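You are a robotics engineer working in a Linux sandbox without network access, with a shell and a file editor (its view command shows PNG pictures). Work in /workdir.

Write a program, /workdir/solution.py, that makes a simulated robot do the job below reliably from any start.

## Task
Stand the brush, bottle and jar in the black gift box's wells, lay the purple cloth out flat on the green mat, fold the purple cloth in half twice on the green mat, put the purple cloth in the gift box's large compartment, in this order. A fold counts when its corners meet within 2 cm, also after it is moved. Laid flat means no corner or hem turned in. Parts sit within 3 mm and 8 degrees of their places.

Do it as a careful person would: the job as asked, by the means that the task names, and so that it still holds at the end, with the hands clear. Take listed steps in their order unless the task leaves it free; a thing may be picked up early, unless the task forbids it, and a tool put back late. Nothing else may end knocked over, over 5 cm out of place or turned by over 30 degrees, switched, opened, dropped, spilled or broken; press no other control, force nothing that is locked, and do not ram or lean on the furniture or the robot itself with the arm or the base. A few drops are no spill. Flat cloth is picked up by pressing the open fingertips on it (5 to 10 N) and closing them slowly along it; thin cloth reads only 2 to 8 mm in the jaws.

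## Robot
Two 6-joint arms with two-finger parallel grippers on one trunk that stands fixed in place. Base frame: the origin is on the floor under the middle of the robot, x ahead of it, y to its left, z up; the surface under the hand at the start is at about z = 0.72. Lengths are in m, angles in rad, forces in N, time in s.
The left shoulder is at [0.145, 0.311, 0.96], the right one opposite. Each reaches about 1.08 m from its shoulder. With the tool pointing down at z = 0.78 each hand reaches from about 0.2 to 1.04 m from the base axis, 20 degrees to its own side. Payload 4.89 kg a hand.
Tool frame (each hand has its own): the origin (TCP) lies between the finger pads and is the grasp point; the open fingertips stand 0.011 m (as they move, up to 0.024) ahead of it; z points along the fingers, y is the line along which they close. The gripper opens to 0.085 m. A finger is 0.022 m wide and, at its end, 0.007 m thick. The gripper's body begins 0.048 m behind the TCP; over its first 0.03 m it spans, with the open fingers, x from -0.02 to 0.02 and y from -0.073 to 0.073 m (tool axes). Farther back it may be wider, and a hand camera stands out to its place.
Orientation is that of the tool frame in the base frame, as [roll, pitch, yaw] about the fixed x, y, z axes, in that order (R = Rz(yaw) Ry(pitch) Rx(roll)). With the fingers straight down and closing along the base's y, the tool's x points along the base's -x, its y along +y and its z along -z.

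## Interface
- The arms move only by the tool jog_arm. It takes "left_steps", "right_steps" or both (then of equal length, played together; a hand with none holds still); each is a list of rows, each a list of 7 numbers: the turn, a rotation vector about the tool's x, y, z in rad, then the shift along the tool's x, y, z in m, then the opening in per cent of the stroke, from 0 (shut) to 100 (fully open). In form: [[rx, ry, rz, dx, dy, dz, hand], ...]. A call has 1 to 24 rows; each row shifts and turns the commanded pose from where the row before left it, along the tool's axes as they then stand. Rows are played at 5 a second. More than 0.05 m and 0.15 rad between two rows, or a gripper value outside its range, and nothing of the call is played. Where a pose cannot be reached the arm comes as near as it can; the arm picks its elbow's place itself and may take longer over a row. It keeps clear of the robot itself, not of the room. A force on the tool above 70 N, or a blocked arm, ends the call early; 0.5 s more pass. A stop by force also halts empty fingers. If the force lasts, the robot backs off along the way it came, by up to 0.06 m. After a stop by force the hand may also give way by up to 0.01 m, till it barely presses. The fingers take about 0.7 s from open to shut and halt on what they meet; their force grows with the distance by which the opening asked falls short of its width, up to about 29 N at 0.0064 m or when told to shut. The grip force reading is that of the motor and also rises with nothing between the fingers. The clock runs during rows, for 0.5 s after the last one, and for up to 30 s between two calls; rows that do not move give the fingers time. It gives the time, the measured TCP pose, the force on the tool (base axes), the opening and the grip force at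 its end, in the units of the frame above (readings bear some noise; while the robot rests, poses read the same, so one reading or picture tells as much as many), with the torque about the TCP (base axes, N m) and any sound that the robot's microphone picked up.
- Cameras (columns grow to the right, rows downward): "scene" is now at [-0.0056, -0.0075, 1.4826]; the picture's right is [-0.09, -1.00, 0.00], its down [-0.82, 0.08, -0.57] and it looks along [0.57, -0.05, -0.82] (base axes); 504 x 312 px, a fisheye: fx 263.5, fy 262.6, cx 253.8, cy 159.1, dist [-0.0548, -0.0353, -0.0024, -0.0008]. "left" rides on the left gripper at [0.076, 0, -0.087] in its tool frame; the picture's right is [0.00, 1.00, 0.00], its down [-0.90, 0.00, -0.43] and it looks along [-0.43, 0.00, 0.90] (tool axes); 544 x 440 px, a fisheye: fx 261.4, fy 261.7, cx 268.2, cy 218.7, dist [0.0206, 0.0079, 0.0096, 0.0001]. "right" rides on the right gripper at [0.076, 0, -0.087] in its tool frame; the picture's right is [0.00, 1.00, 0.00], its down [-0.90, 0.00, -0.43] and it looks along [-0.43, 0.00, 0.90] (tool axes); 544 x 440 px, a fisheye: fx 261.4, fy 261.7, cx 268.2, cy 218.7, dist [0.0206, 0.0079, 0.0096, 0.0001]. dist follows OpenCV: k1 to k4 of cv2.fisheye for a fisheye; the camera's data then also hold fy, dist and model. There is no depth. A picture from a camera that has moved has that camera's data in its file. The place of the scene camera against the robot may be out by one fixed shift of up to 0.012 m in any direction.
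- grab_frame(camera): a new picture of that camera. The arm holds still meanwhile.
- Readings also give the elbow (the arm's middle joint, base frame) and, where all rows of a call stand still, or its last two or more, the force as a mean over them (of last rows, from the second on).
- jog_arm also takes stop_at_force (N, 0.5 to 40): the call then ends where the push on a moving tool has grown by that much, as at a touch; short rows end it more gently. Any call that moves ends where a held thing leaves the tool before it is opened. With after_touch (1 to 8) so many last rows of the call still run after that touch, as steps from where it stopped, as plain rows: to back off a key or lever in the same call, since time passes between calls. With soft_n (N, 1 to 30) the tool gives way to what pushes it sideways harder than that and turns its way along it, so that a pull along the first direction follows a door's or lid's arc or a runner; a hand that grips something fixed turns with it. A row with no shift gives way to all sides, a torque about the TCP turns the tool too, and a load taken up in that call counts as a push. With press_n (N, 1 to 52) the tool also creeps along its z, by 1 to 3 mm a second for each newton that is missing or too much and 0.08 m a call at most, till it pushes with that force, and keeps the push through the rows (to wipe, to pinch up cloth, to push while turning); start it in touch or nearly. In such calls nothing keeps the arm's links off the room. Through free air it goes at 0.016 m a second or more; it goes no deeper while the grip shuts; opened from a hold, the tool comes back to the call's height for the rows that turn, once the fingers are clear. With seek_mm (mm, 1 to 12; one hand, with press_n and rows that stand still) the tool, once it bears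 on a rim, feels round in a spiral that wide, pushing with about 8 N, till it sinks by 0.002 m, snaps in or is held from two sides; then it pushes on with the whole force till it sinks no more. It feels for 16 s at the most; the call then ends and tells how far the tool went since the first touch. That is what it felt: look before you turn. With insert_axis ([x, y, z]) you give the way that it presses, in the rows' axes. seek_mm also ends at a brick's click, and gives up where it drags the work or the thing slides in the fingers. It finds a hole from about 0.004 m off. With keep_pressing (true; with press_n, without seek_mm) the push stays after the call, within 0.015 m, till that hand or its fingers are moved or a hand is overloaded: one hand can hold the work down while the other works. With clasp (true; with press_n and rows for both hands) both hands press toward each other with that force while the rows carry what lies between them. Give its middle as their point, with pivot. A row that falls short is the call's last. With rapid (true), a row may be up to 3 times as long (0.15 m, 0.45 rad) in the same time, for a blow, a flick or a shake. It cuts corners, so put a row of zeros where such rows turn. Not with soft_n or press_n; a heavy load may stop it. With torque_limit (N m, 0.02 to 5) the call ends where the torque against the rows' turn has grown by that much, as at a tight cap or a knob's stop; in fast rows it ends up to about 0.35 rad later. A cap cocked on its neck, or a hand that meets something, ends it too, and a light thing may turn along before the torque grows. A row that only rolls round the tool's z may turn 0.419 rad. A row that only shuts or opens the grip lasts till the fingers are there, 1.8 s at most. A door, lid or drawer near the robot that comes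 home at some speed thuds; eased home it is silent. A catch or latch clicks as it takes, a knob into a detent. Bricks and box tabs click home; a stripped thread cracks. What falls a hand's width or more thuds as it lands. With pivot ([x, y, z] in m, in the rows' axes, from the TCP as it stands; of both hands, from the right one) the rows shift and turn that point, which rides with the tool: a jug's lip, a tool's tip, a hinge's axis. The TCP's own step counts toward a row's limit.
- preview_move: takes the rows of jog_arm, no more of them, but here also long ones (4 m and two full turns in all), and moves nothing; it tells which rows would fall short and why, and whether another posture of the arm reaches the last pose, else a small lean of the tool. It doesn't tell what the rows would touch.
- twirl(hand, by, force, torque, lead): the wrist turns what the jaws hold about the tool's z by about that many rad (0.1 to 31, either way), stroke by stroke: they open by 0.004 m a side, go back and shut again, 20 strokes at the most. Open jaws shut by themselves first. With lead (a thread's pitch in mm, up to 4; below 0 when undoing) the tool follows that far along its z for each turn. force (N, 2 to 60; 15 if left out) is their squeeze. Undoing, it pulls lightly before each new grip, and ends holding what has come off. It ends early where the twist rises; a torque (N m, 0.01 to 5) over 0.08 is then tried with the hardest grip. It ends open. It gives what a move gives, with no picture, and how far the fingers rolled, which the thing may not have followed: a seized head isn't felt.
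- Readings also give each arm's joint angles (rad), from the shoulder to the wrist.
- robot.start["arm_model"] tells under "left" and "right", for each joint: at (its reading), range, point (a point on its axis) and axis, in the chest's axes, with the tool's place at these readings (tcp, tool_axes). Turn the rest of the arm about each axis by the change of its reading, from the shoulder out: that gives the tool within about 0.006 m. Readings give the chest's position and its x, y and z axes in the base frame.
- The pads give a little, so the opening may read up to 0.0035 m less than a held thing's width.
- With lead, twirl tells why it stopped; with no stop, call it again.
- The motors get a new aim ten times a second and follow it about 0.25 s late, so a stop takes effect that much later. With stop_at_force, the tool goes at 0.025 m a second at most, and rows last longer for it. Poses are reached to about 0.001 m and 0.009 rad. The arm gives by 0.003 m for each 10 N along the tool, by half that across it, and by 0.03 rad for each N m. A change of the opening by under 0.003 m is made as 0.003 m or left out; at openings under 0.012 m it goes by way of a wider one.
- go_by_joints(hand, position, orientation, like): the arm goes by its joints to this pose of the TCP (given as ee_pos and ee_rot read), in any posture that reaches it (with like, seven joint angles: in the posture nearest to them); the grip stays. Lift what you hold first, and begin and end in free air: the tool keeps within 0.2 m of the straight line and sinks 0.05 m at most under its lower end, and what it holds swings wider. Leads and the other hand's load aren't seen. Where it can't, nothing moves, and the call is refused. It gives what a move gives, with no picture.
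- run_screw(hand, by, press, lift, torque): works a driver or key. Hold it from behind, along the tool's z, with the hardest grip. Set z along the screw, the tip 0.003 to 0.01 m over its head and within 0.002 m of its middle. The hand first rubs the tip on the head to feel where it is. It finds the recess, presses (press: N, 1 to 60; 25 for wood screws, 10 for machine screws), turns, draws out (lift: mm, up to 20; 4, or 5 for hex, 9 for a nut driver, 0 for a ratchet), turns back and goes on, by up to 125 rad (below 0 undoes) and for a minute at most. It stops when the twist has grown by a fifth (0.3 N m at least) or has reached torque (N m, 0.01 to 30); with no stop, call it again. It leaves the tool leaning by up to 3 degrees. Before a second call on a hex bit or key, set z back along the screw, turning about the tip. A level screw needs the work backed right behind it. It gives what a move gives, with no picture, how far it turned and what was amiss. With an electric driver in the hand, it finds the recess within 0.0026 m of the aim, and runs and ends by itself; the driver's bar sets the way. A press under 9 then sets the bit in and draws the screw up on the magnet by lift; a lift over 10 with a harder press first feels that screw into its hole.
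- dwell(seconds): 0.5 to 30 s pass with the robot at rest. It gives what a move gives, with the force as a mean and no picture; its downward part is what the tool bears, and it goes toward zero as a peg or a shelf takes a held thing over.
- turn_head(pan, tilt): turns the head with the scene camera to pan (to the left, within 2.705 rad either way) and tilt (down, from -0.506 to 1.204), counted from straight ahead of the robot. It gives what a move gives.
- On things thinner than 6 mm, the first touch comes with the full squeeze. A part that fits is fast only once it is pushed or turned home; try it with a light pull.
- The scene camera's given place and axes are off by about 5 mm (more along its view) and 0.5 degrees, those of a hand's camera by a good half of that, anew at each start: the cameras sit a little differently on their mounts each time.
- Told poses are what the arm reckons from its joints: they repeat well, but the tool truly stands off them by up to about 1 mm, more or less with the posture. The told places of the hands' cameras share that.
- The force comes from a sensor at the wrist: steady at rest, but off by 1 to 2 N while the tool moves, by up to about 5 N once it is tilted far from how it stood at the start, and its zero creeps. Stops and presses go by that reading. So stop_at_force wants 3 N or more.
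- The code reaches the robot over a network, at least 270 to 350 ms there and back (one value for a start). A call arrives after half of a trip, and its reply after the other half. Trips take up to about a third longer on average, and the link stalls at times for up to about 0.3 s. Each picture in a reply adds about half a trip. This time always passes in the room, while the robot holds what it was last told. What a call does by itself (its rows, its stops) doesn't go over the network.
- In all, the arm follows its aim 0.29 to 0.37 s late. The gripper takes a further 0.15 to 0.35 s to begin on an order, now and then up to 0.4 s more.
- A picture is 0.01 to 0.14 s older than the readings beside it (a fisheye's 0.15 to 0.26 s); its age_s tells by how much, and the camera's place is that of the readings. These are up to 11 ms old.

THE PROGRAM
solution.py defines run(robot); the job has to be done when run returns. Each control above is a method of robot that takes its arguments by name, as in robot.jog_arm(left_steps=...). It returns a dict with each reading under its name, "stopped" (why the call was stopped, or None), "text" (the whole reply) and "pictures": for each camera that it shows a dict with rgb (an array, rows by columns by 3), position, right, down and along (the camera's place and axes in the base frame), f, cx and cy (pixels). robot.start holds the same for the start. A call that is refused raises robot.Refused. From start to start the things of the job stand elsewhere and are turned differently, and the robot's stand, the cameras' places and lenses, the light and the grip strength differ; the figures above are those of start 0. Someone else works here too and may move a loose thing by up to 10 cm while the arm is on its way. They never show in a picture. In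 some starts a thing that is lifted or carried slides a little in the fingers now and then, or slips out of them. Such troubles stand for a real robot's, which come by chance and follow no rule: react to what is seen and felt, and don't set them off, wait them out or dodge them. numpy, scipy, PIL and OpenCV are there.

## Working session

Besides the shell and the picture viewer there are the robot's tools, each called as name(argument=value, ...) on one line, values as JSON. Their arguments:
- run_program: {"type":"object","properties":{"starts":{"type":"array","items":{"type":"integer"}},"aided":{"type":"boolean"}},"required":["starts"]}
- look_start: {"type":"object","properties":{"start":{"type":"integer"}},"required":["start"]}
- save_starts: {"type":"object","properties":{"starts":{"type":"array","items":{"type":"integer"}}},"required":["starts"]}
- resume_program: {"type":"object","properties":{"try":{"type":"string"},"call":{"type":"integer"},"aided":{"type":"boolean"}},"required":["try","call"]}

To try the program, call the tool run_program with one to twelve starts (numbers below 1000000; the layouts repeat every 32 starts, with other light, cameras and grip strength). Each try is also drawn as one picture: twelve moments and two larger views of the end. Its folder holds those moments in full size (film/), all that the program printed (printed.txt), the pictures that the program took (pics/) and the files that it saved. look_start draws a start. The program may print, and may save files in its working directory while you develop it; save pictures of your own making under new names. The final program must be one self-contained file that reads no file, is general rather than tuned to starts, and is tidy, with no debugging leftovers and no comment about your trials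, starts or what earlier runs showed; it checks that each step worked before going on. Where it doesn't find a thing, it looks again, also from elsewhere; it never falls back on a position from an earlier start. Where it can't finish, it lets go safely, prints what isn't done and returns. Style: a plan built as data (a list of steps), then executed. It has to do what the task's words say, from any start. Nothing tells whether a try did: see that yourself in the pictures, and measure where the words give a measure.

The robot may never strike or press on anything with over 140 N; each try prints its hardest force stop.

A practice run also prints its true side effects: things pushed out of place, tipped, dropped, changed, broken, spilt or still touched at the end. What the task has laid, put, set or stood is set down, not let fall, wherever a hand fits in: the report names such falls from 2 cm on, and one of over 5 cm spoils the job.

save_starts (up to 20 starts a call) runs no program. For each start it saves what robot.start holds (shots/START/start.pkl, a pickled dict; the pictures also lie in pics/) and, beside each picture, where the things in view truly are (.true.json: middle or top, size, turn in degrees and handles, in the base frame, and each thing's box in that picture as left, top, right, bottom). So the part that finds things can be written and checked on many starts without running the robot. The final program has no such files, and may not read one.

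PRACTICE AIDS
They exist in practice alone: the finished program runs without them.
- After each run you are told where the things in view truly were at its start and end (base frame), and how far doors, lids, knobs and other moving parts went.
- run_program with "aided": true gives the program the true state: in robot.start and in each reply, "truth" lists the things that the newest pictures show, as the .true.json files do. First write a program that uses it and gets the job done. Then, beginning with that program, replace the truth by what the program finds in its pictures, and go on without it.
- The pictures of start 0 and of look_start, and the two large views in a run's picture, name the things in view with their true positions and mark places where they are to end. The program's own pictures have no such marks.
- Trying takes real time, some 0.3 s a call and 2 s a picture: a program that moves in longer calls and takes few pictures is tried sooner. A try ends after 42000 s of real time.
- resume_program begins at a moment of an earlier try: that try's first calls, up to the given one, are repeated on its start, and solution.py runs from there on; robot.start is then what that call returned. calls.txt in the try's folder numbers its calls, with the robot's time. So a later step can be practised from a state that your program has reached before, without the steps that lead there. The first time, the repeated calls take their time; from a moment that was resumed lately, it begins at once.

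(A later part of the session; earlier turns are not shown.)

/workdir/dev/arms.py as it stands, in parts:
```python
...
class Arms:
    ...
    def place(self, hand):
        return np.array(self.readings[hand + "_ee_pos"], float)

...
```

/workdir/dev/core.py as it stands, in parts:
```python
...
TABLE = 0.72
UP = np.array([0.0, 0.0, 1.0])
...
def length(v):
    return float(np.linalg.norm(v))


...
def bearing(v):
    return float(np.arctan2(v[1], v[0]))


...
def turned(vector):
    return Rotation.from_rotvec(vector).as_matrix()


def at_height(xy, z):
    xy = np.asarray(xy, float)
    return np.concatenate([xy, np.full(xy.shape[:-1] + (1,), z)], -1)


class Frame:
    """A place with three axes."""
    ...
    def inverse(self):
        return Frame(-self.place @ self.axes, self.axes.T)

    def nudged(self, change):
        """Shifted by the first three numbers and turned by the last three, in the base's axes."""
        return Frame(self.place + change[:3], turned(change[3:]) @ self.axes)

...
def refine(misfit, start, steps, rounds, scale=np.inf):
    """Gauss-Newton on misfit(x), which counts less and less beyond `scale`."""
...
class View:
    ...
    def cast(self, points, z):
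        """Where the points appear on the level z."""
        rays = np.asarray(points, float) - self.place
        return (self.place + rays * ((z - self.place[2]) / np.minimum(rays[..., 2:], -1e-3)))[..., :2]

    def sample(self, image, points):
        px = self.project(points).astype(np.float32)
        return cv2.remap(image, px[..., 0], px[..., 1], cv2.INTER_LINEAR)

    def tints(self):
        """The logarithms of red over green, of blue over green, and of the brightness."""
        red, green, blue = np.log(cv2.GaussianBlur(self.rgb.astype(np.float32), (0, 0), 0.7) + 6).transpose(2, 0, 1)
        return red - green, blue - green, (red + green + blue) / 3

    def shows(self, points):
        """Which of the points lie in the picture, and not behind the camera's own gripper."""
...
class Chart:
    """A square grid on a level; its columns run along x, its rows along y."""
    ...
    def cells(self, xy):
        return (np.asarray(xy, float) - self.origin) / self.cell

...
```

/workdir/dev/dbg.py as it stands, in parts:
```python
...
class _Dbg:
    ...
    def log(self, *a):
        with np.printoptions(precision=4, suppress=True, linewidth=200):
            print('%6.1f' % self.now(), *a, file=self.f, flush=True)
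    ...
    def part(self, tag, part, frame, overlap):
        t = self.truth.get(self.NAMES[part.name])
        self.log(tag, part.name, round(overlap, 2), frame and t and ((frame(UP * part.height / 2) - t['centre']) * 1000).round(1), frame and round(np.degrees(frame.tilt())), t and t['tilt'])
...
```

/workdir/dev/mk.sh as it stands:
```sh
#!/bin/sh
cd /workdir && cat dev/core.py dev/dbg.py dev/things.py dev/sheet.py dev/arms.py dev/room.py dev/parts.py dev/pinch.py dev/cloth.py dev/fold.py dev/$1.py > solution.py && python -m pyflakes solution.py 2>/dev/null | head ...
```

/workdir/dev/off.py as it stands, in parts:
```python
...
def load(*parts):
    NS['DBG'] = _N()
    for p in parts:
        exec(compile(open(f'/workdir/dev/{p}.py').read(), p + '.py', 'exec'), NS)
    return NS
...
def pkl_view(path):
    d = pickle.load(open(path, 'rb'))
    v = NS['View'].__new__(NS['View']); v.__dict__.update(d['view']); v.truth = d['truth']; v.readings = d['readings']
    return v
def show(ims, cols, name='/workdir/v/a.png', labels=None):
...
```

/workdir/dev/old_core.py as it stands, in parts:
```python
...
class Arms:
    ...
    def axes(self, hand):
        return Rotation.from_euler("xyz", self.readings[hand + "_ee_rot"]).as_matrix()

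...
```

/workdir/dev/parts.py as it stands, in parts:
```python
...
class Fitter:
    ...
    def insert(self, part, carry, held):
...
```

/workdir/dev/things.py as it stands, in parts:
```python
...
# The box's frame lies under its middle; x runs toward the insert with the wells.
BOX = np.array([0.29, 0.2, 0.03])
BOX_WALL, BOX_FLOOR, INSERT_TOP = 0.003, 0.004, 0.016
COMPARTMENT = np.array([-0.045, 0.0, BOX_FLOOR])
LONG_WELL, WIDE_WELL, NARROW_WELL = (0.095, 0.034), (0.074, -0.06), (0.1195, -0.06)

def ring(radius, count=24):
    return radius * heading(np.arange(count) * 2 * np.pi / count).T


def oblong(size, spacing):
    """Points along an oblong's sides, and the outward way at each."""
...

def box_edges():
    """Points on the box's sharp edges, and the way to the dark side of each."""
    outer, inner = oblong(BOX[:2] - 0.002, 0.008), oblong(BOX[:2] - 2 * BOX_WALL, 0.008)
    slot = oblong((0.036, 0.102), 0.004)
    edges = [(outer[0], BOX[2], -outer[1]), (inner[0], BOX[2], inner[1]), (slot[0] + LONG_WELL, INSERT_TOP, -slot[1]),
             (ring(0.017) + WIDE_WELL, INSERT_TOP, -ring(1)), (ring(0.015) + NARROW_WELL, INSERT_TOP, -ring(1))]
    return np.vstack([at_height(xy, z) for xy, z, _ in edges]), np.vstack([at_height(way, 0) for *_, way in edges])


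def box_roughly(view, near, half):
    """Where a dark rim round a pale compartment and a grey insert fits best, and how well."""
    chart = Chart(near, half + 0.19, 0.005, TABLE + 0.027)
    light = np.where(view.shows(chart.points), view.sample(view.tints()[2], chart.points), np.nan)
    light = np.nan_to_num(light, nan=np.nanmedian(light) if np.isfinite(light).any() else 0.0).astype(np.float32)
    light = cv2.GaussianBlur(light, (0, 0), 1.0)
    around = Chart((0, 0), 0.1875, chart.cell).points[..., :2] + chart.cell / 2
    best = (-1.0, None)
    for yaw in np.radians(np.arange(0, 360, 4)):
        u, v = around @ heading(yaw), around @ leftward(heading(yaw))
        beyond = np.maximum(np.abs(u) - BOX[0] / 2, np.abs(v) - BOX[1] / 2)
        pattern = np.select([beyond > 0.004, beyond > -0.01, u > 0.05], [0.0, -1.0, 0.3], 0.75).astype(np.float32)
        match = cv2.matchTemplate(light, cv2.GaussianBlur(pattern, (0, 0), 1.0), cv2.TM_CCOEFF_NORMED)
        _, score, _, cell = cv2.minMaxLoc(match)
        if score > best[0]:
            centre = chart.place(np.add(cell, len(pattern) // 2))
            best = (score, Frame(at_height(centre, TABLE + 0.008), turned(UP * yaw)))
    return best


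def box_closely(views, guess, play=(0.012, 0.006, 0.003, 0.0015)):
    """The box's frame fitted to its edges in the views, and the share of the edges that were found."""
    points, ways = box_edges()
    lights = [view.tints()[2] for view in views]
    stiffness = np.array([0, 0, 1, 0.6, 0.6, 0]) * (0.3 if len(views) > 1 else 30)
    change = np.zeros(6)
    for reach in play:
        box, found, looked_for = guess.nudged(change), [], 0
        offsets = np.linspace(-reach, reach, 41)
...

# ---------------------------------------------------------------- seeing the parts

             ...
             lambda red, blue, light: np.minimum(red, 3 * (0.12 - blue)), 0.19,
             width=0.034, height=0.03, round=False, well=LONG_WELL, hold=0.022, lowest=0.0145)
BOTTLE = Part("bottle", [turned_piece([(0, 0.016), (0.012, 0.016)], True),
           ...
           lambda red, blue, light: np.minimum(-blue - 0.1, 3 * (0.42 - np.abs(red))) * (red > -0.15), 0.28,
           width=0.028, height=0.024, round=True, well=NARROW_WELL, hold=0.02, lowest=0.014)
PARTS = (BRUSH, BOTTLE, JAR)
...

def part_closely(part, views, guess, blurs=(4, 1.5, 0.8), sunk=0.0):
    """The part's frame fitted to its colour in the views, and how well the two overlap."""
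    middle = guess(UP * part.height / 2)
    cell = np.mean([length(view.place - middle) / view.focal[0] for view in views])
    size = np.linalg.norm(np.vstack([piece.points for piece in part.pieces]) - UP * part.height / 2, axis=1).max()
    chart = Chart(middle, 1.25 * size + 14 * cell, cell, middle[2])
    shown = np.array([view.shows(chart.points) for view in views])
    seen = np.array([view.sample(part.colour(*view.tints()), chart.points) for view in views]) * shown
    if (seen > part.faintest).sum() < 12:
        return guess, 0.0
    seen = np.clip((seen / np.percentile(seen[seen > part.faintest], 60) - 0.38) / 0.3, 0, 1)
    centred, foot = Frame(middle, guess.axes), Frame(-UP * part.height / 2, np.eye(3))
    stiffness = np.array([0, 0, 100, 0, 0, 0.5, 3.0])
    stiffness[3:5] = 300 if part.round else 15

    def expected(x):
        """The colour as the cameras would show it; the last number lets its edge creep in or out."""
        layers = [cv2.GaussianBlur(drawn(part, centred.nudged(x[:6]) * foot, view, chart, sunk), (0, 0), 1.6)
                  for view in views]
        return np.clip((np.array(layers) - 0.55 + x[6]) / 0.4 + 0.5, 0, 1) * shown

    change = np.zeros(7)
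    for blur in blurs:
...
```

```bash
cd /workdir && python - <<'E'
import re
p='dev/things.py'; s=open(p).read()
s=s.replace("BOX_WALL, BOX_FLOOR, INSERT_TOP = 0.003, 0.004, 0.016","BOX_WALL, BOX_FLOOR, WELL_FLOOR, INSERT_TOP = 0.003, 0.004, 0.008, 0.016")
s=s.replace("(0.095, 0.034), (0.074, -0.06), (0.1195, -0.06)","(0.095, 0.0337), (0.074, -0.06), (0.12, -0.06)")
s=s.replace("hold=0.022, lowest=0.0145","hold=0.021, lowest=0.0125").replace("hold=0.02, lowest=0.014","hold=0.02, lowest=0.012")
s=s.replace('''def part_closely(part, views, guess, blurs=(4, 1.5, 0.8), sunk=0.0):
    """The part's frame fitted to its colour in the views, and how well the two overlap."""''','''def part_closely(part, views, guess, blurs=(4, 1.5, 0.8), sunk=0.0):
    """The part's frame fitted to its colour in the views, and how well the two overlap; `sunk` in a well, it stays level."""''')
s=s.replace('''    stiffness = np.array([0, 0, 100, 0, 0, 0.5, 3.0])
    stiffness[3:5] = 300 if part.round else 15
''','''    stiffness = np.array([0, 0, 5000 if sunk else 100, 0, 0, 0.5, 3.0])
    stiffness[3:5] = 300 if part.round or sunk else 15
''')
open(p,'w').write(s)
E
cat > t/seat.py <<'E'
import sys; sys.path.insert(0,'/workdir/dev')
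from off import *
globals().update(load('core','things'))
NAMES = {'brush': 'velvet brush', 'bottle': 'cleaner bottle', 'jar': 'stylus gel jar'}
for run in sorted(glob.glob('/workdir/runs/011_*')):
    vs=[pkl_view(f) for f in sorted(glob.glob(run+'/d/v*.pkl'))]
    out=[]
    for l in open(run+'/log.txt'):
        if 'seated?' in l:
            t=float(l.split()[0]); part=next(p for p in PARTS if p.name==l.split()[2])
            views=[v for v in vs if v.readings['t']<=t+0.06][-2:]
            b=views[-1].truth['black gift box']; B=Frame(np.array(b['centre'])-UP*0.015,turned(UP*np.radians(b['yaw'])))
            box,share=box_closely(views,B)
            seat=box*Frame(at_height(part.well,WELL_FLOOR),np.eye(3))
            f,o=part_closely(part,views,seat,sunk=0.008)
            off=seat.inverse()*f
            out.append('%s %.2f %.2f %s %.0f'%(part.name[:3],share,o,((off(UP*part.hold)-UP*part.hold)*1000).round(1).tolist(),np.degrees(bearing(off.axes[:,0]))))
    print(run[-7:],' | '.join(out))
E
python t/seat.py
```

```text
start10 bru 0.65 0.97 [-0.5, -0.0, -1.3] -0 | bot 0.59 0.84 [3.3, 0.3, -0.3] -3 | jar 0.45 0.91 [0.6, 0.9, 0.7] -42 | jar 0.50 0.90 [0.2, 1.4, 0.6] -64
start11 bru 0.69 0.97 [-0.4, 1.2, -1.5] 0 | bot 0.66 0.83 [1.3, 1.1, -0.5] 0 | jar 0.53 0.90 [0.2, 2.2, 0.7] -74 | jar 0.54 0.92 [0.8, 0.1, 0.1] -78 | jar 0.55 0.91 [2.6, 0.6, -0.4] -144
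start16 bru 0.66 0.97 [-0.3, 0.6, -1.1] -0 | bot 0.68 0.85 [0.4, 0.2, -0.4] -12 | jar 0.45 0.66 [5.3, -0.8, -0.8] 19 | jar 0.54 0.85 [4.1, -1.1, -1.0] 57 | jar 0.56 0.83 [3.5, -1.8, -1.1] 42
start18 bru 0.59 0.88 [3.3, 1.8, -3.8] 0 | bru 0.58 0.90 [3.2, 0.3, -3.6] -1 | bru 0.58 0.92 [3.3, 0.9, -3.2] -0 | jar 0.57 0.88 [1.7, 0.8, -1.0] -15
start22 bru 0.60 0.92 [3.4, -0.2, -3.0] -1 | bru 0.56 0.77 [3.3, 2.0, -4.5] -1 | bru 0.58 0.77 [3.0, 2.5, -4.8] -1 | bot 0.67 0.69 [3.4, 0.1, -0.9] 82 | bot 0.67 0.68 [2.4, -1.1, -0.7] -9 | jar 0.51 0.41 [5.4, -0.5, -0.3] -128
start23 bru 0.54 0.76 [5.3, 1.0, -4.3] -2 | bru 0.59 0.81 [3.5, 1.0, -3.5] -1 | bot 0.70 0.86 [0.5, 0.3, -0.3] 13 | jar 0.47 0.61 [5.0, -1.5, -0.6] -99 | jar 0.56 0.76 [4.1, -2.9, -1.2] -84 | jar 0.57 0.78 [4.1, -1.8, -1.3] 25
start28 bru 0.68 0.95 [2.1, -0.0, -2.6] -1 | bot 0.72 0.77 [0.9, 0.5, -0.5] 35 | jar 0.53 0.86 [2.9, -1.0, -0.9] 121 | jar 0.54 0.88 [3.2, 0.3, -0.8] 72 | jar 0.55 0.89 [3.4, -0.3, -0.8] 36
_start3 bru 0.55 0.80 [5.8, -0.2, -4.0] -1 | bru 0.54 0.76 [6.1, 0.8, -4.0] -1 | bru 0.56 0.82 [4.7, 0.1, -3.6] -1 | bot 0.59 0.85 [-0.3, 0.8, -0.4] 3 | bot 0.59 0.85 [-0.2, 0.7, -0.4] 22 | jar 0.49 0.56 [4.6, -1.0, -0.5] -66
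```

```bash
cd /workdir && cat > t/seat2.py <<'E'
import sys; sys.path.insert(0,'/workdir/dev')
from off import *
globals().update(load('core','things'))
NAMES = {'brush': 'velvet brush', 'bottle': 'cleaner bottle', 'jar': 'stylus gel jar'}
ims=[];lab=[]
for run in sorted(glob.glob('/workdir/runs/011_*')):
    vs=[pkl_view(f) for f in sorted(glob.glob(run+'/d/v*.pkl'))]
    out=[];done=set()
    for l in open(run+'/log.txt'):
        if 'seated?' in l:
            t=float(l.split()[0]); part=next(p for p in PARTS if p.name==l.split()[2])
            if part.name in done: continue
            done.add(part.name)
            views=[v for v in vs if v.readings['t']<=t+0.06][-2:]
            b=views[-1].truth['black gift box']; B=Frame(np.array(b['centre'])-UP*0.015,turned(UP*np.radians(b['yaw'])))
            box,share=box_closely(views,B)
            seat=B*Frame(at_height(part.well,WELL_FLOOR),np.eye(3))
            f,o=part_closely(part,views,seat,sunk=0.008)
            tc=np.array(views[-1].truth[NAMES[part.name]]['centre'])
            out.append('%s %s box %s part %s'%(part.name[:3],views[0].cam[0],((B.inverse()*box)(at_height(part.well,0.016))*1000-at_height(part.well,0.016)*1000).round(1).tolist(),((f(UP*part.height/2)-tc)@B.axes*1000).round(1).tolist()))
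            if run[-2:] in('23','t3','16') and part.name!='bottle':
                for v in views:
                    ch=Chart(seat.place,0.07,0.00045,seat.place[2]+part.height); im=v.sample(v.rgb,ch.points).copy()
                    for p in seat(np.vstack([pc.points for pc in part.pieces])): cv2.circle(im,tuple(int(x) for x in ch.cells(v.cast(p,ch.z))),1,(0,255,0),-1)
                    ims.append(im); lab.append(run[-2:]+part.name)
    print(run[-7:],' | '.join(out))
show(ims,6,labels=lab)
E
python t/seat2.py
```

```text
start10 bru l box [-1.2, -0.8, 1.2] part [-0.6, -0.3, -0.6] | bot r box [-3.7, 0.1, 1.2] part [0.2, 0.1, -0.0] | jar l box [-1.7, -1.3, -1.8] part [-0.8, -0.5, 0.3]
start11 bru l box [0.0, 1.9, 1.4] part [0.1, 1.1, -0.7] | bot l box [-0.2, 1.0, 0.6] part [-0.5, 0.6, -0.3] | jar l box [0.4, 0.8, -2.6] part [0.5, 1.0, 0.2]
start16 bru r box [0.6, -0.5, 0.5] part [0.1, 0.3, -0.8] | bot r box [-0.4, -0.9, 0.4] part [-0.1, -0.4, -0.2] | jar l box [-4.0, 1.5, 7.9] part [-0.6, 2.2, 0.2]
start18 bru r box [-3.1, -0.5, 8.1] part [0.1, 1.4, -0.7] | jar r box [-2.0, -0.1, 4.9] part [0.8, 1.3, 0.1]
start22 bru l box [-2.4, 0.1, 4.4] part [-0.2, 0.3, -0.8] | bot l box [-2.4, -0.6, 3.5] part [0.4, 0.5, -0.2] | jar l box [-3.2, -0.1, 6.6] part [-1.9, 0.5, -0.2]
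start23 bru l box [-3.4, -2.0, 8.4] part [1.3, -0.5, -1.0] | bot r box [-0.8, -1.0, 0.4] part [-0.2, -0.1, -0.1] | jar l box [-1.9, -0.4, 7.2] part [0.1, -0.4, -0.1]
start28 bru r box [-1.5, -0.3, 3.2] part [0.6, 0.3, -1.0] | bot l box [-2.3, -0.6, 1.2] part [-0.4, 1.0, -0.2] | jar l box [-3.2, -0.2, 5.9] part [0.3, 0.8, 0.3]
_start3 bru l box [-4.0, 0.2, 8.6] part [0.4, 0.1, -0.8] | bot l box [1.3, 0.5, 0.7] part [0.8, 0.2, -0.1] | jar l box [-1.8, 1.4, 6.2] part [0.2, 0.2, -0.1]
(622, 1866, 3)
```

View /workdir/v/a.png

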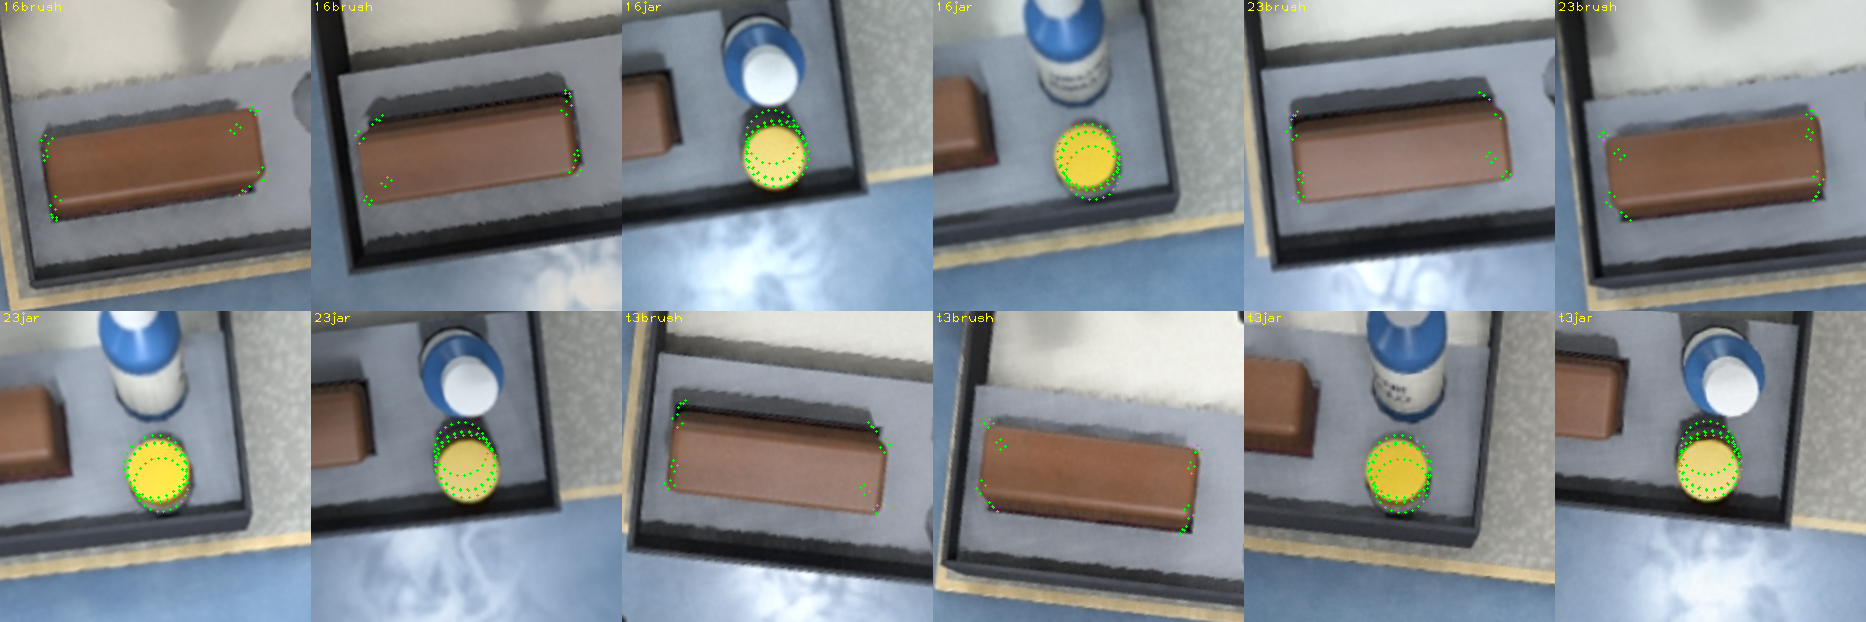

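```bash
cd /workdir && python - <<'E'
import json,glob
S=set()
for f in glob.glob('shots/*/pics/000_scene.true.json'):
    for t in json.load(open(f))['things']:
        if t['name']=='black gift box': S.add((tuple(t['foot_top_z']),t['tilt']))
print(S)
p='dev/things.py'; s=open(p).read()
a=s.index("def box_edges():"); b=s.index("def box_roughly")
s=s[:a]+'''def box_edges(filled):
    """Points on the box's sharp edges but for those of the filled wells, and the way to the dark side of each."""
    outer, inner = oblong(BOX[:2] - 0.002, 0.008), oblong(BOX[:2] - 2 * BOX_WALL, 0.008)
    wells = {LONG_WELL: oblong((0.036, 0.102), 0.004), WIDE_WELL: (ring(0.017), ring(1)), NARROW_WELL: (ring(0.015), ring(1))}
    edges = [(outer[0], BOX[2], -outer[1]), (inner[0], BOX[2], inner[1])]
    edges += [(rim + well, INSERT_TOP, -outward) for well, (rim, outward) in wells.items() if well not in filled]
    return np.vstack([at_height(xy, z) for xy, z, _ in edges]), np.vstack([at_height(way, 0) for *_, way in edges])


'''+s[b:]
s=s.replace("Frame(at_height(centre, TABLE + 0.008), turned(UP * yaw))","Frame(at_height(centre, TABLE + BOARD), turned(UP * yaw))")
s=s.replace("BOX = np.array([0.29, 0.2, 0.03])\n","BOX = np.array([0.29, 0.2, 0.03])\nBOARD = 0.008                    # the box stands on a board\n")
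a=s.index("def box_closely"); b=s.index("# ---------------------------------------------------------------- seeing the parts")
s=s[:a]+'''def box_closely(views, guess, filled):
    """The box's frame fitted to its edges in the views, and the share of the edges that were found."""
    points, ways = box_edges(filled)
    lights = [view.tints()[2] for view in views]

    def moved(change):
        return guess.nudged(np.array([change[0], change[1], 0, 0, 0, change[2]]))

    change = np.zeros(3)
    for reach in (0.012, 0.006, 0.003, 0.0015):
        box, found, looked_for = moved(change), [], 0
        offsets, dark = np.linspace(-reach, reach, 41), ways @ box.axes.T
        for view, light in zip(views, lights):
            sight = view.place - box(points)
            facing = ((sight * dark).sum(1) > 0.12 * sight[:, 2]) & view.shows(box(points))
            if not facing.any():
                continue
            across = box(points[facing])[:, None] + dark[facing][:, None] * offsets[:, None]
            step = 0.0007 * dark[facing][:, None]
            drop = np.exp(view.sample(light, across - step)) - np.exp(view.sample(light, across + step))
            best = (drop * (1 - 0.5 * (offsets / reach) ** 2)).argmax(1)
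            rows = np.arange(len(best))
            clear = (drop[rows, best] > 6) & (best > 0) & (best < len(offsets) - 1)
            found.append((points[facing][clear], dark[facing][clear], across[rows, best][clear]))
            looked_for += facing.sum()
        if sum(len(each[0]) for each in found) < 25:
            return guess, 0.0
        own, normals, seen = map(np.vstack, zip(*found))

        def misfit(x):
            return ((moved(x)(own) - seen) * normals).sum(1)
        change = refine(misfit, change, np.array([0.001, 0.001, 0.01]), 6, reach / 5)
    return moved(change), float((np.abs(misfit(change)) < 0.001).sum() / looked_for)


'''+s[b:]
open(p,'w').write(s)
E
cat > t/box3.py <<'E'
import sys; sys.path.insert(0,'/workdir/dev')
from off import *
globals().update(load('core','things'))
NAMES = {'brush': 'velvet brush', 'bottle': 'cleaner bottle', 'jar': 'stylus gel jar'}
rng=np.random.default_rng(0); R={}
for run in sorted(glob.glob('/workdir/runs/011_*'))+sorted(glob.glob('/workdir/runs/016_*')):
    ev=[]
    for l in open(run+'/log.txt'):
        w=l.split()
        if len(w)>2 and w[1]=='seated?': ev.append((float(w[0]),2))
        elif len(w)>2 and w[1]=='box' and w[2]=='check': ev.append((float(w[0]),1))
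        elif len(w)>2 and w[1]=='box': ev.append((float(w[0]),3))
    vs=[pkl_view(f) for f in sorted(glob.glob(run+'/d/v*.pkl'))[:(200 if '011' in run else 30)]]
    for t,n in ev:
        views=[v for v in vs if v.readings['t']<=t+0.06][-n:]
        T=views[-1].truth; b=T['black gift box']; B=Frame(np.array(b['centre'])-UP*0.015,turned(UP*np.radians(b['yaw'])))
        filled=[p.well for p in PARTS if NAMES[p.name] in T and length((B.inverse()(T[NAMES[p.name]]['centre']))[:2]-p.well)<0.01]
        g=B.nudged(np.r_[rng.normal(0,0.004 if n>1 else 0.001,2),0,0,0,rng.normal(0,0.02 if n>1 else 0.003)])
        box,share=box_closely(views,g,filled)
        e=((B.inverse()*box)((0.095,0,0))-(0.095,0,0))[:2]*1000
        R.setdefault(n,[]).append((share,*e,len(filled)))
        if length(e)>2.5 or share<0.45: print(run[-11:],t,n,views[0].cam,len(filled),round(share,2),e.round(1))
for n,r in R.items():
    r=np.array(r); print(n,len(r),'share',np.percentile(r[:,0],[0,10,50]).round(2),'mean',r[:,1:3].mean(0).round(2),'sd',r[:,1:3].std(0).round(2))
E
python t/box3.py
```

```text
{((0.728, 0.758), 0)}
011_start10 573.3 3 left 2 0.89 [-2.7 -0.6]
011_start10 652.9 1 left 3 0.88 [-3.4 -0.7]
011_start16 160.4 1 right 1 0.0 [0.3 1.7]
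011_start16 451.6 2 right 3 0.84 [-4.4  0.2]
011_start16 553.1 2 right 3 0.84 [-4.5 -0.7]
011_start22 180.3 1 left 1 0.0 [-0.4 -0.8]
011_start22 271.4 1 left 1 0.0 [-0.6 -0.3]
011_start22 286.2 3 left 0 0.24 [  0.5 -12. ]
011_start22 358.8 1 left 1 0.0 [-1.   0.2]
011_start22 651.1 2 left 3 0.92 [-2.8 -1.3]
011_start23 157.4 1 right 1 0.0 [-1.1  1.2]
011_start23 242.9 1 left 1 0.0 [ 0.6 -1.5]
011_start23 351.4 1 left 1 0.0 [0.5 1.7]
011_start23 534.5 1 left 3 0.97 [-3.3 -1.5]
011_start23 672.9 2 right 3 0.86 [-4.6 -0.7]
011_start23 795.8 2 right 3 0.86 [-4.5  0.2]
011_start28 365.0 2 left 3 0.97 [-2.4 -0.8]
011_start28 415.1 1 left 3 0.0 [ 0.3 -0.9]
011_start28 497.6 1 left 3 0.0 [ 1.2 -0.6]
011_start28 528.8 2 left 3 0.92 [-2.7 -1.2]
/011_start3 164.1 1 left 1 0.0 [-0.9  0.8]
/011_start3 756.5 1 left 3 0.97 [-3.7  0.6]
016_start31 102.1 3 right 0 0.37 [14.1 -0.6]
3 80 share [0.24 0.76 0.95] mean [ 0.51 -0.29] sd [1.73 1.57]
1 43 share [0.  0.  0.9] mean [-0.06  0.05] sd [1.21 1.01]
2 41 share [0.75 0.82 0.87] mean [-0.59 -0.22] sd [1.69 0.88]
```

```bash
cd /workdir && sed -i 's/np.array(\[0, 0, 5000 if sunk else 100, 0, 0, 0.5, 3.0\])/np.array([0, 0, 100, 0, 0, 0.5, 3.0])/' dev/things.py && cat > t/seat.py <<'E'
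import sys; sys.path.insert(0,'/workdir/dev')
from off import *
globals().update(load('core','things'))
NAMES = {'brush': 'velvet brush', 'bottle': 'cleaner bottle', 'jar': 'stylus gel jar'}
R={}
for run in sorted(glob.glob('/workdir/runs/011_*')):
    vs=[pkl_view(f) for f in sorted(glob.glob(run+'/d/v*.pkl'))]
    for l in open(run+'/log.txt'):
        if 'seated?' in l:
            t=float(l.split()[0]); part=next(p for p in PARTS if p.name==l.split()[2])
            views=[v for v in vs if v.readings['t']<=t+0.06][-2:]
            b=views[-1].truth['black gift box']; B=Frame(np.array(b['centre'])-UP*0.015,turned(UP*np.radians(b['yaw'])))
            tc=np.array(views[-1].truth[NAMES[part.name]]['centre'])
            for dz in (0,-0.008):
                f,o=part_closely(part,views,Frame(tc+UP*(dz-part.height/2),B.axes),sunk=0.008)
                R.setdefault((part.name,dz),[]).append((o,*((f(UP*part.height/2)-tc-UP*dz)@B.axes*1000)))
for k,r in R.items():
    r=np.array(r); print(k,len(r),'min',r.min(0).round(2),'max',r.max(0).round(2))
E
python t/seat.py; python - <<'E'
import json,glob,numpy as np
for s in range(32):
    T={}
    for f in glob.glob(f'/workdir/shots/{s}/pics/*.true.json'):
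        for t in json.load(open(f))['things']: T[t['name']]=t
    d=lambda n:(round(float(np.hypot(T[n]['centre'][0]-.06,T[n]['centre'][1]+.42)),2),round(float(np.hypot(T[n]['centre'][0]-.06,T[n]['centre'][1]-.42)),2)) if n in T else None
    r=[d(n) for n in ('velvet brush','cleaner bottle','stylus gel jar','purple cloth')]
    if any(x and min(x)<0.36 for x in r): print(s,r)
E
```

```text
('brush', 0) 15 min [ 0.91 -0.66 -0.53 -2.36] max [ 0.98  1.28  1.38 -1.18]
('brush', -0.008) 15 min [ 0.91 -0.65 -0.54  5.65] max [0.98 1.28 1.35 6.79]
('bottle', 0) 9 min [ 0.8  -0.45 -0.41 -1.17] max [ 0.86  0.95  0.97 -0.01]
('bottle', -0.008) 9 min [ 0.81 -0.46 -0.41  6.78] max [0.86 0.94 0.98 8.  ]
('jar', 0) 17 min [ 0.48 -2.42 -0.5  -2.9 ] max [0.94 0.86 2.17 2.37]
('jar', -0.008) 17 min [ 0.48 -3.01 -0.51  3.28] max [0.94 0.85 2.23 9.93]
4 [(0.36, 0.74), (0.27, 0.89), (0.29, 0.82), (0.93, 0.59)]
6 [(0.3, 0.85), (0.29, 1.01), (0.29, 1.04), (0.9, 0.68)]
7 [(0.32, 0.72), (0.32, 0.85), (0.32, 0.96), (0.93, 0.59)]
9 [(0.33, 0.71), (0.28, 0.86), (0.27, 0.93), (0.97, 0.65)]
12 [(0.31, 0.81), (0.28, 0.9), (0.33, 0.95), (1.01, 0.65)]
13 [(0.3, 0.77), (0.27, 0.88), (0.31, 0.96), (0.99, 0.68)]
14 [(0.34, 0.67), (0.31, 0.77), (0.31, 0.92), (0.95, 0.61)]
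18 [(0.38, 0.7), (0.25, 0.84), (0.33, 0.97), (0.97, 0.64)]
21 [(0.29, 0.71), (0.28, 0.88), (0.28, 0.81), (0.96, 0.62)]
25 [(0.3, 0.89), (0.37, 1.14), (0.3, 1.01), (0.8, 0.69)]
```

```bash
cd /workdir && grep -E "SHORT|carry|stopped" runs/011_start18/log.txt | cut -c1-420; grep -h "SHORT" runs/016_*/log.txt | cut -c1-330 | head; cat t/mock.py
```

```text
 116.6 carry brush True 0.04 right [ 0.3707 -0.2     0.7622  1.2926 -0.038  -0.1332] [ 0.515  -0.4448  0.7692 -0.3142 -0.      0.    ] 0.054000000000000006
 204.5 carry brush True 0.01 right [ 0.5293 -0.4564  0.7739 -0.2938 -0.0024  0.0007] [ 0.5266 -0.4515  0.7773 -0.2751  0.0738 -0.0378] 0.054000000000000006
 270.9 carry brush True 0.01 right [ 0.5285 -0.4559  0.7744 -0.2921  0.0089 -0.0027] [ 0.5292 -0.4521  0.7749 -0.2722  0.0327 -0.0323] 0.054000000000000006
 339.1 carry bottle True 0.01 left [ 0.3118 -0.3786  0.7802 -1.0472  0.      0.    ] [ 0.4436 -0.4068  0.7861 -0.9133  0.038  -0.022 ] 0.052000000000000005
 381.4 SHORT {'left': (array([ 0.454, -0.367,  0.863,  0.551,  0.092, -0.226]), array([0.5 , 0.42, 1.18, 0.  , 0.  , 0.  ]))} t: 381.4
 403.5 carry bottle True 0.01 right [ 0.3118 -0.3785  0.7803 -0.2618  0.      0.    ] [ 0.4448 -0.4093  0.7855 -0.4094 -0.001   0.0063] 0.052000000000000005
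 427.9 SHORT {'right': (array([ 0.312, -0.379,  0.815, -0.257,  0.001,  0.007]), array([ 0.312, -0.379,  0.78 , -0.262,  0.   ,  0.   ]))} t: 427.9
 429.1 SHORT {'right': (array([ 0.312, -0.379,  0.815, -0.257,  0.001,  0.007]), array([ 0.312, -0.379,  0.78 , -0.262,  0.   ,  0.   ]))} t: 429.1
 446.5 carry bottle True 0.01 right [ 0.312  -0.3786  0.7803 -0.2618  0.      0.    ] [ 0.4441 -0.4098  0.7856 -0.4204  0.0089  0.0018] 0.052000000000000005
 471.4 SHORT {'right': (array([ 0.312, -0.379,  0.817, -0.262,  0.007,  0.006]), array([ 0.312, -0.379,  0.78 , -0.262,  0.   ,  0.   ]))} t: 471.4
 472.5 SHORT {'right': (array([ 0.312, -0.379,  0.817, -0.262,  0.007,  0.006]), array([ 0.312, -0.379,  0.78 , -0.262,  0.   ,  0.   ]))} t: 472.5
 488.6 carry jar True 0.08 right [ 0.3774 -0.499   0.7655 -1.309   0.      0.    ] [ 0.431  -0.4534  0.7696 -1.8762  0.0051 -0.0017] 0.048
 525.4 stopped stopped in row 4 (right hand): the held thing left the tool; the commanded pose is now the measured one
 553.0 carry jar True 0.16 right [ 0.4313 -0.4548  0.7739 -1.8326  0.      0.    ] [ 0.4313 -0.4533  0.7699 -1.6712  0.0046 -0.0012] 0.048
 534.1 SHORT {'left': (array([ 0.522, -0.496,  0.756, -1.769, -0.086, -0.769]), array([ 0.522, -0.496,  0.762, -1.769, -0.084, -0.769]))} t: 534.1
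 596.0 SHORT {'left': (array([ 0.538, -0.376,  0.754, -2.251,  0.036, -0.063]), array([ 0.538, -0.375,  0.76 , -2.252,  0.038, -0.069]))} t: 596.0
 414.3 SHORT {'right': (array([ 0.547,  0.136,  0.756, -0.676,  0.005,  0.007]), array([ 0.549,  0.138,  0.763, -0.667,  0.004,  0.014]))} t: 414.3
"""dry run of the cloth steps on a kinematic stand-in (no physics)"""
import sys, os, pickle, json, glob
import numpy as np
sys.path.insert(0,'/workdir/t')
os.makedirs('/tmp/mock_start4',exist_ok=True); os.chdir('/tmp/mock_start4')
src=open('/workdir/solution.py').read(); exec(compile(src,'solution.py','exec'),globals())
def truth_of(s):
    T={}
    for f in glob.glob(f'/workdir/shots/{s}/pics/*.true.json'):
        j=json.load(open(f))
        for t in (j if isinstance(j,list) else j['things']): T[t['name']]=t
    return T
class Mock:
    class Refused(Exception): pass
    def __init__(s,n):
        s.start=pickle.load(open(f'/workdir/shots/{n}/start.pkl','rb')); s.r={k:v for k,v in s.start.items() if k!='pictures'}; s.worst=(9,); s.lean=0; s.short=0
    def reply(s,**k): return dict(s.r,text='',**k)
    def frame(s,h): return Frame(s.r[h+'_ee_pos'],Rotation.from_euler('xyz',s.r[h+'_ee_rot']).as_matrix())
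    def jog_arm(s,**k):
        stopped=None; hands=[h for h in HANDS if h+'_steps' in k]
        for i in range(len(k[hands[0]+'_steps'])):
            for h in hands:
                row=np.array(k[h+'_steps'][i]); m=3 if k.get('rapid') else 1
                if length(row[:3])>0.15*m and not (length(row[:2])<1e-6 and abs(row[2])<0.419) or length(row[3:6])>0.05*m or not -1e-9<=row[6]<=100+1e-9: raise s.Refused(str(row))
                old=s.frame(h); f=old*Frame(row[3:6],turned(row[:3])); op=row[6]*0.00085
                if 'stop_at_force' in k and (f(UP*fingertip(op))[2]<TABLE+0.001 or f.place[2]>0.95 and i>2): stopped='touch'
                s.r[h+'_ee_pos']=f.place; s.r[h+'_ee_rot']=Rotation.from_matrix(f.axes).as_euler('xyz')
                s.r[h+'_opening']=max(op,0.007); s.r[h+'_grasp_force']=20*(op==0)
                dy=wrap(pose_of(f)[3]-pose_of(old)[3]-s.arms.posture(h,pose_of(f))[0]+s.arms.posture(h,pose_of(old))[0])
                j=list(s.r[h+'_joint angles']); j[6]+=dy*(1 if h=='left' else -1); s.r[h+'_joint angles']=j
                s.lean=max(s.lean,length(pose_of(f)[4:])); s.short=max(s.short,s.arms.stretch(h,pose_of(f)))
            a=s.arms.apart({h:pose_of(s.frame(h)) for h in HANDS}); s.worst=min(s.worst,(round(a,3),traceback.extract_stack()[-5].name,traceback.extract_stack()[-6].name))
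            if a<0 and os.environ.get('W'): print(round(a,3),traceback.extract_stack()[-5].name,traceback.extract_stack()[-6].name,[pose_of(s.frame(h)).round(2).tolist() for h in HANDS])
            s.r['t']+=0.2
            if stopped: break
        s.r['t']+=1
        return s.reply(stopped=stopped)
    def grab_frame(s,camera): return s.reply(pictures=s.start['pictures'],stopped=None)
    def turn_head(s,**k): return s.reply(stopped=None)
def poly(c,pts,room): 
    P=np.array([c+room.out*a+room.left*b for a,b in pts]); return Outline(np.vstack([np.linspace(a,b,40,endpoint=False) for a,b in zip(P,np.roll(P,-1,0))]),False)
def setup(n):
    T=truth_of(n); r=Mock(n); room=Workplace(r); r.arms=room.arms; b=T['black gift box']; DBG.arms=room.arms; DBG.truth=T
    room.box=Frame(np.array(b['centre'])-UP*0.015,turned(UP*np.radians(b['yaw']))); room.mat=np.array(T['green mat']['top'][:2])
    room.to_box=max([heading(np.radians(T['green mat']['yaw'])+k*np.pi/2) for k in range(4)],key=lambda w:w@(room.box.place[:2]-room.mat))
    room.out=max(leftward(room.to_box),-leftward(room.to_box),key=lambda w:w[0]); room.left=leftward(room.out)
    room.box_hand='left' if room.to_box@room.left>0 else 'right'; room.middle=0.55-room.mat@room.out
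    return T,r,room
if __name__=='__main__':
  for n in map(int,sys.argv[1:]):
    T,r,room=setup(n); H=Pincher(room); S=Spreader(H); F=Folder(H); V['cap']=1e9; t0=time.time()
    for p in PARTS: room.parts[p.name]=Fitter(room).seat(p)
    h=SIDE/2; sq=[(h,h),(-h,h),(-h,-h),(h,-h)]; sg=1 if room.box_hand=='left' else -1
    DBG.folded=lambda *a:0.0 if n%2 else 0.1*("fold_again" in [f.name for f in traceback.extract_stack()] and not hasattr(DBG,"x") and H.holding()!=[]); script=[lambda xy:poly(np.array(T['purple cloth']['centre'][:2]),[(0.1,0),(0,0.06),(-0.07,0),(0,-0.08)],room)]*2+[
      lambda xy:poly(xy,[(0,-0.3*sg),(0.06,-0.05*sg),(0,0.03*sg),(-0.06,-0.05*sg)],room),
      lambda xy:poly(xy,[(-0.06,0),(0.14,-0.19),(0.14,0.19)],room),
      lambda xy:poly(xy,[(0.1,h),(-0.13,h),(-0.13,-h),(0.1,-h)],room),
      ]
    def cloth_outline(views,near,*a,**k):
        names=[f.name for f in traceback.extract_stack()]; xy=np.array(near[:2])
        if 'stow' in names or 'turn_end_over' in names or k.get('z',0)>TABLE+0.004: return poly(xy,np.array(sq)/2,room)
        if 'fold_once' in names or 'fold_again' in names: return poly(xy,np.array(sq)*(0.5,1),room)
        return script.pop(0)(xy) if script else poly(xy,sq,room)
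    st=Pincher.still_there; Pincher.still_there=lambda s,*a: st(s,*a) or True; room.find_box=lambda h:None
    try:
        V.update(variant(n)); V["cap"]=1e9; o=S.lay_flat(); S.smooth(o,o.corners[:3]); o=F.fold_once(o); o=F.fold_again(o); F.stow(o); res='ok'
    except Trouble as t: res=str(t)
    except IndexError: res='script ran out'
    Pincher.still_there=st
    print(n,res,len(script),'t',round(r.r['t']),'apart',r.worst,'lean',round(r.lean,2),'short',round(r.short,3),'work',S.work_spot().round(2),'mat',room.mat.round(2),S.mat_spot().round(2),round(time.time()-t0))
```

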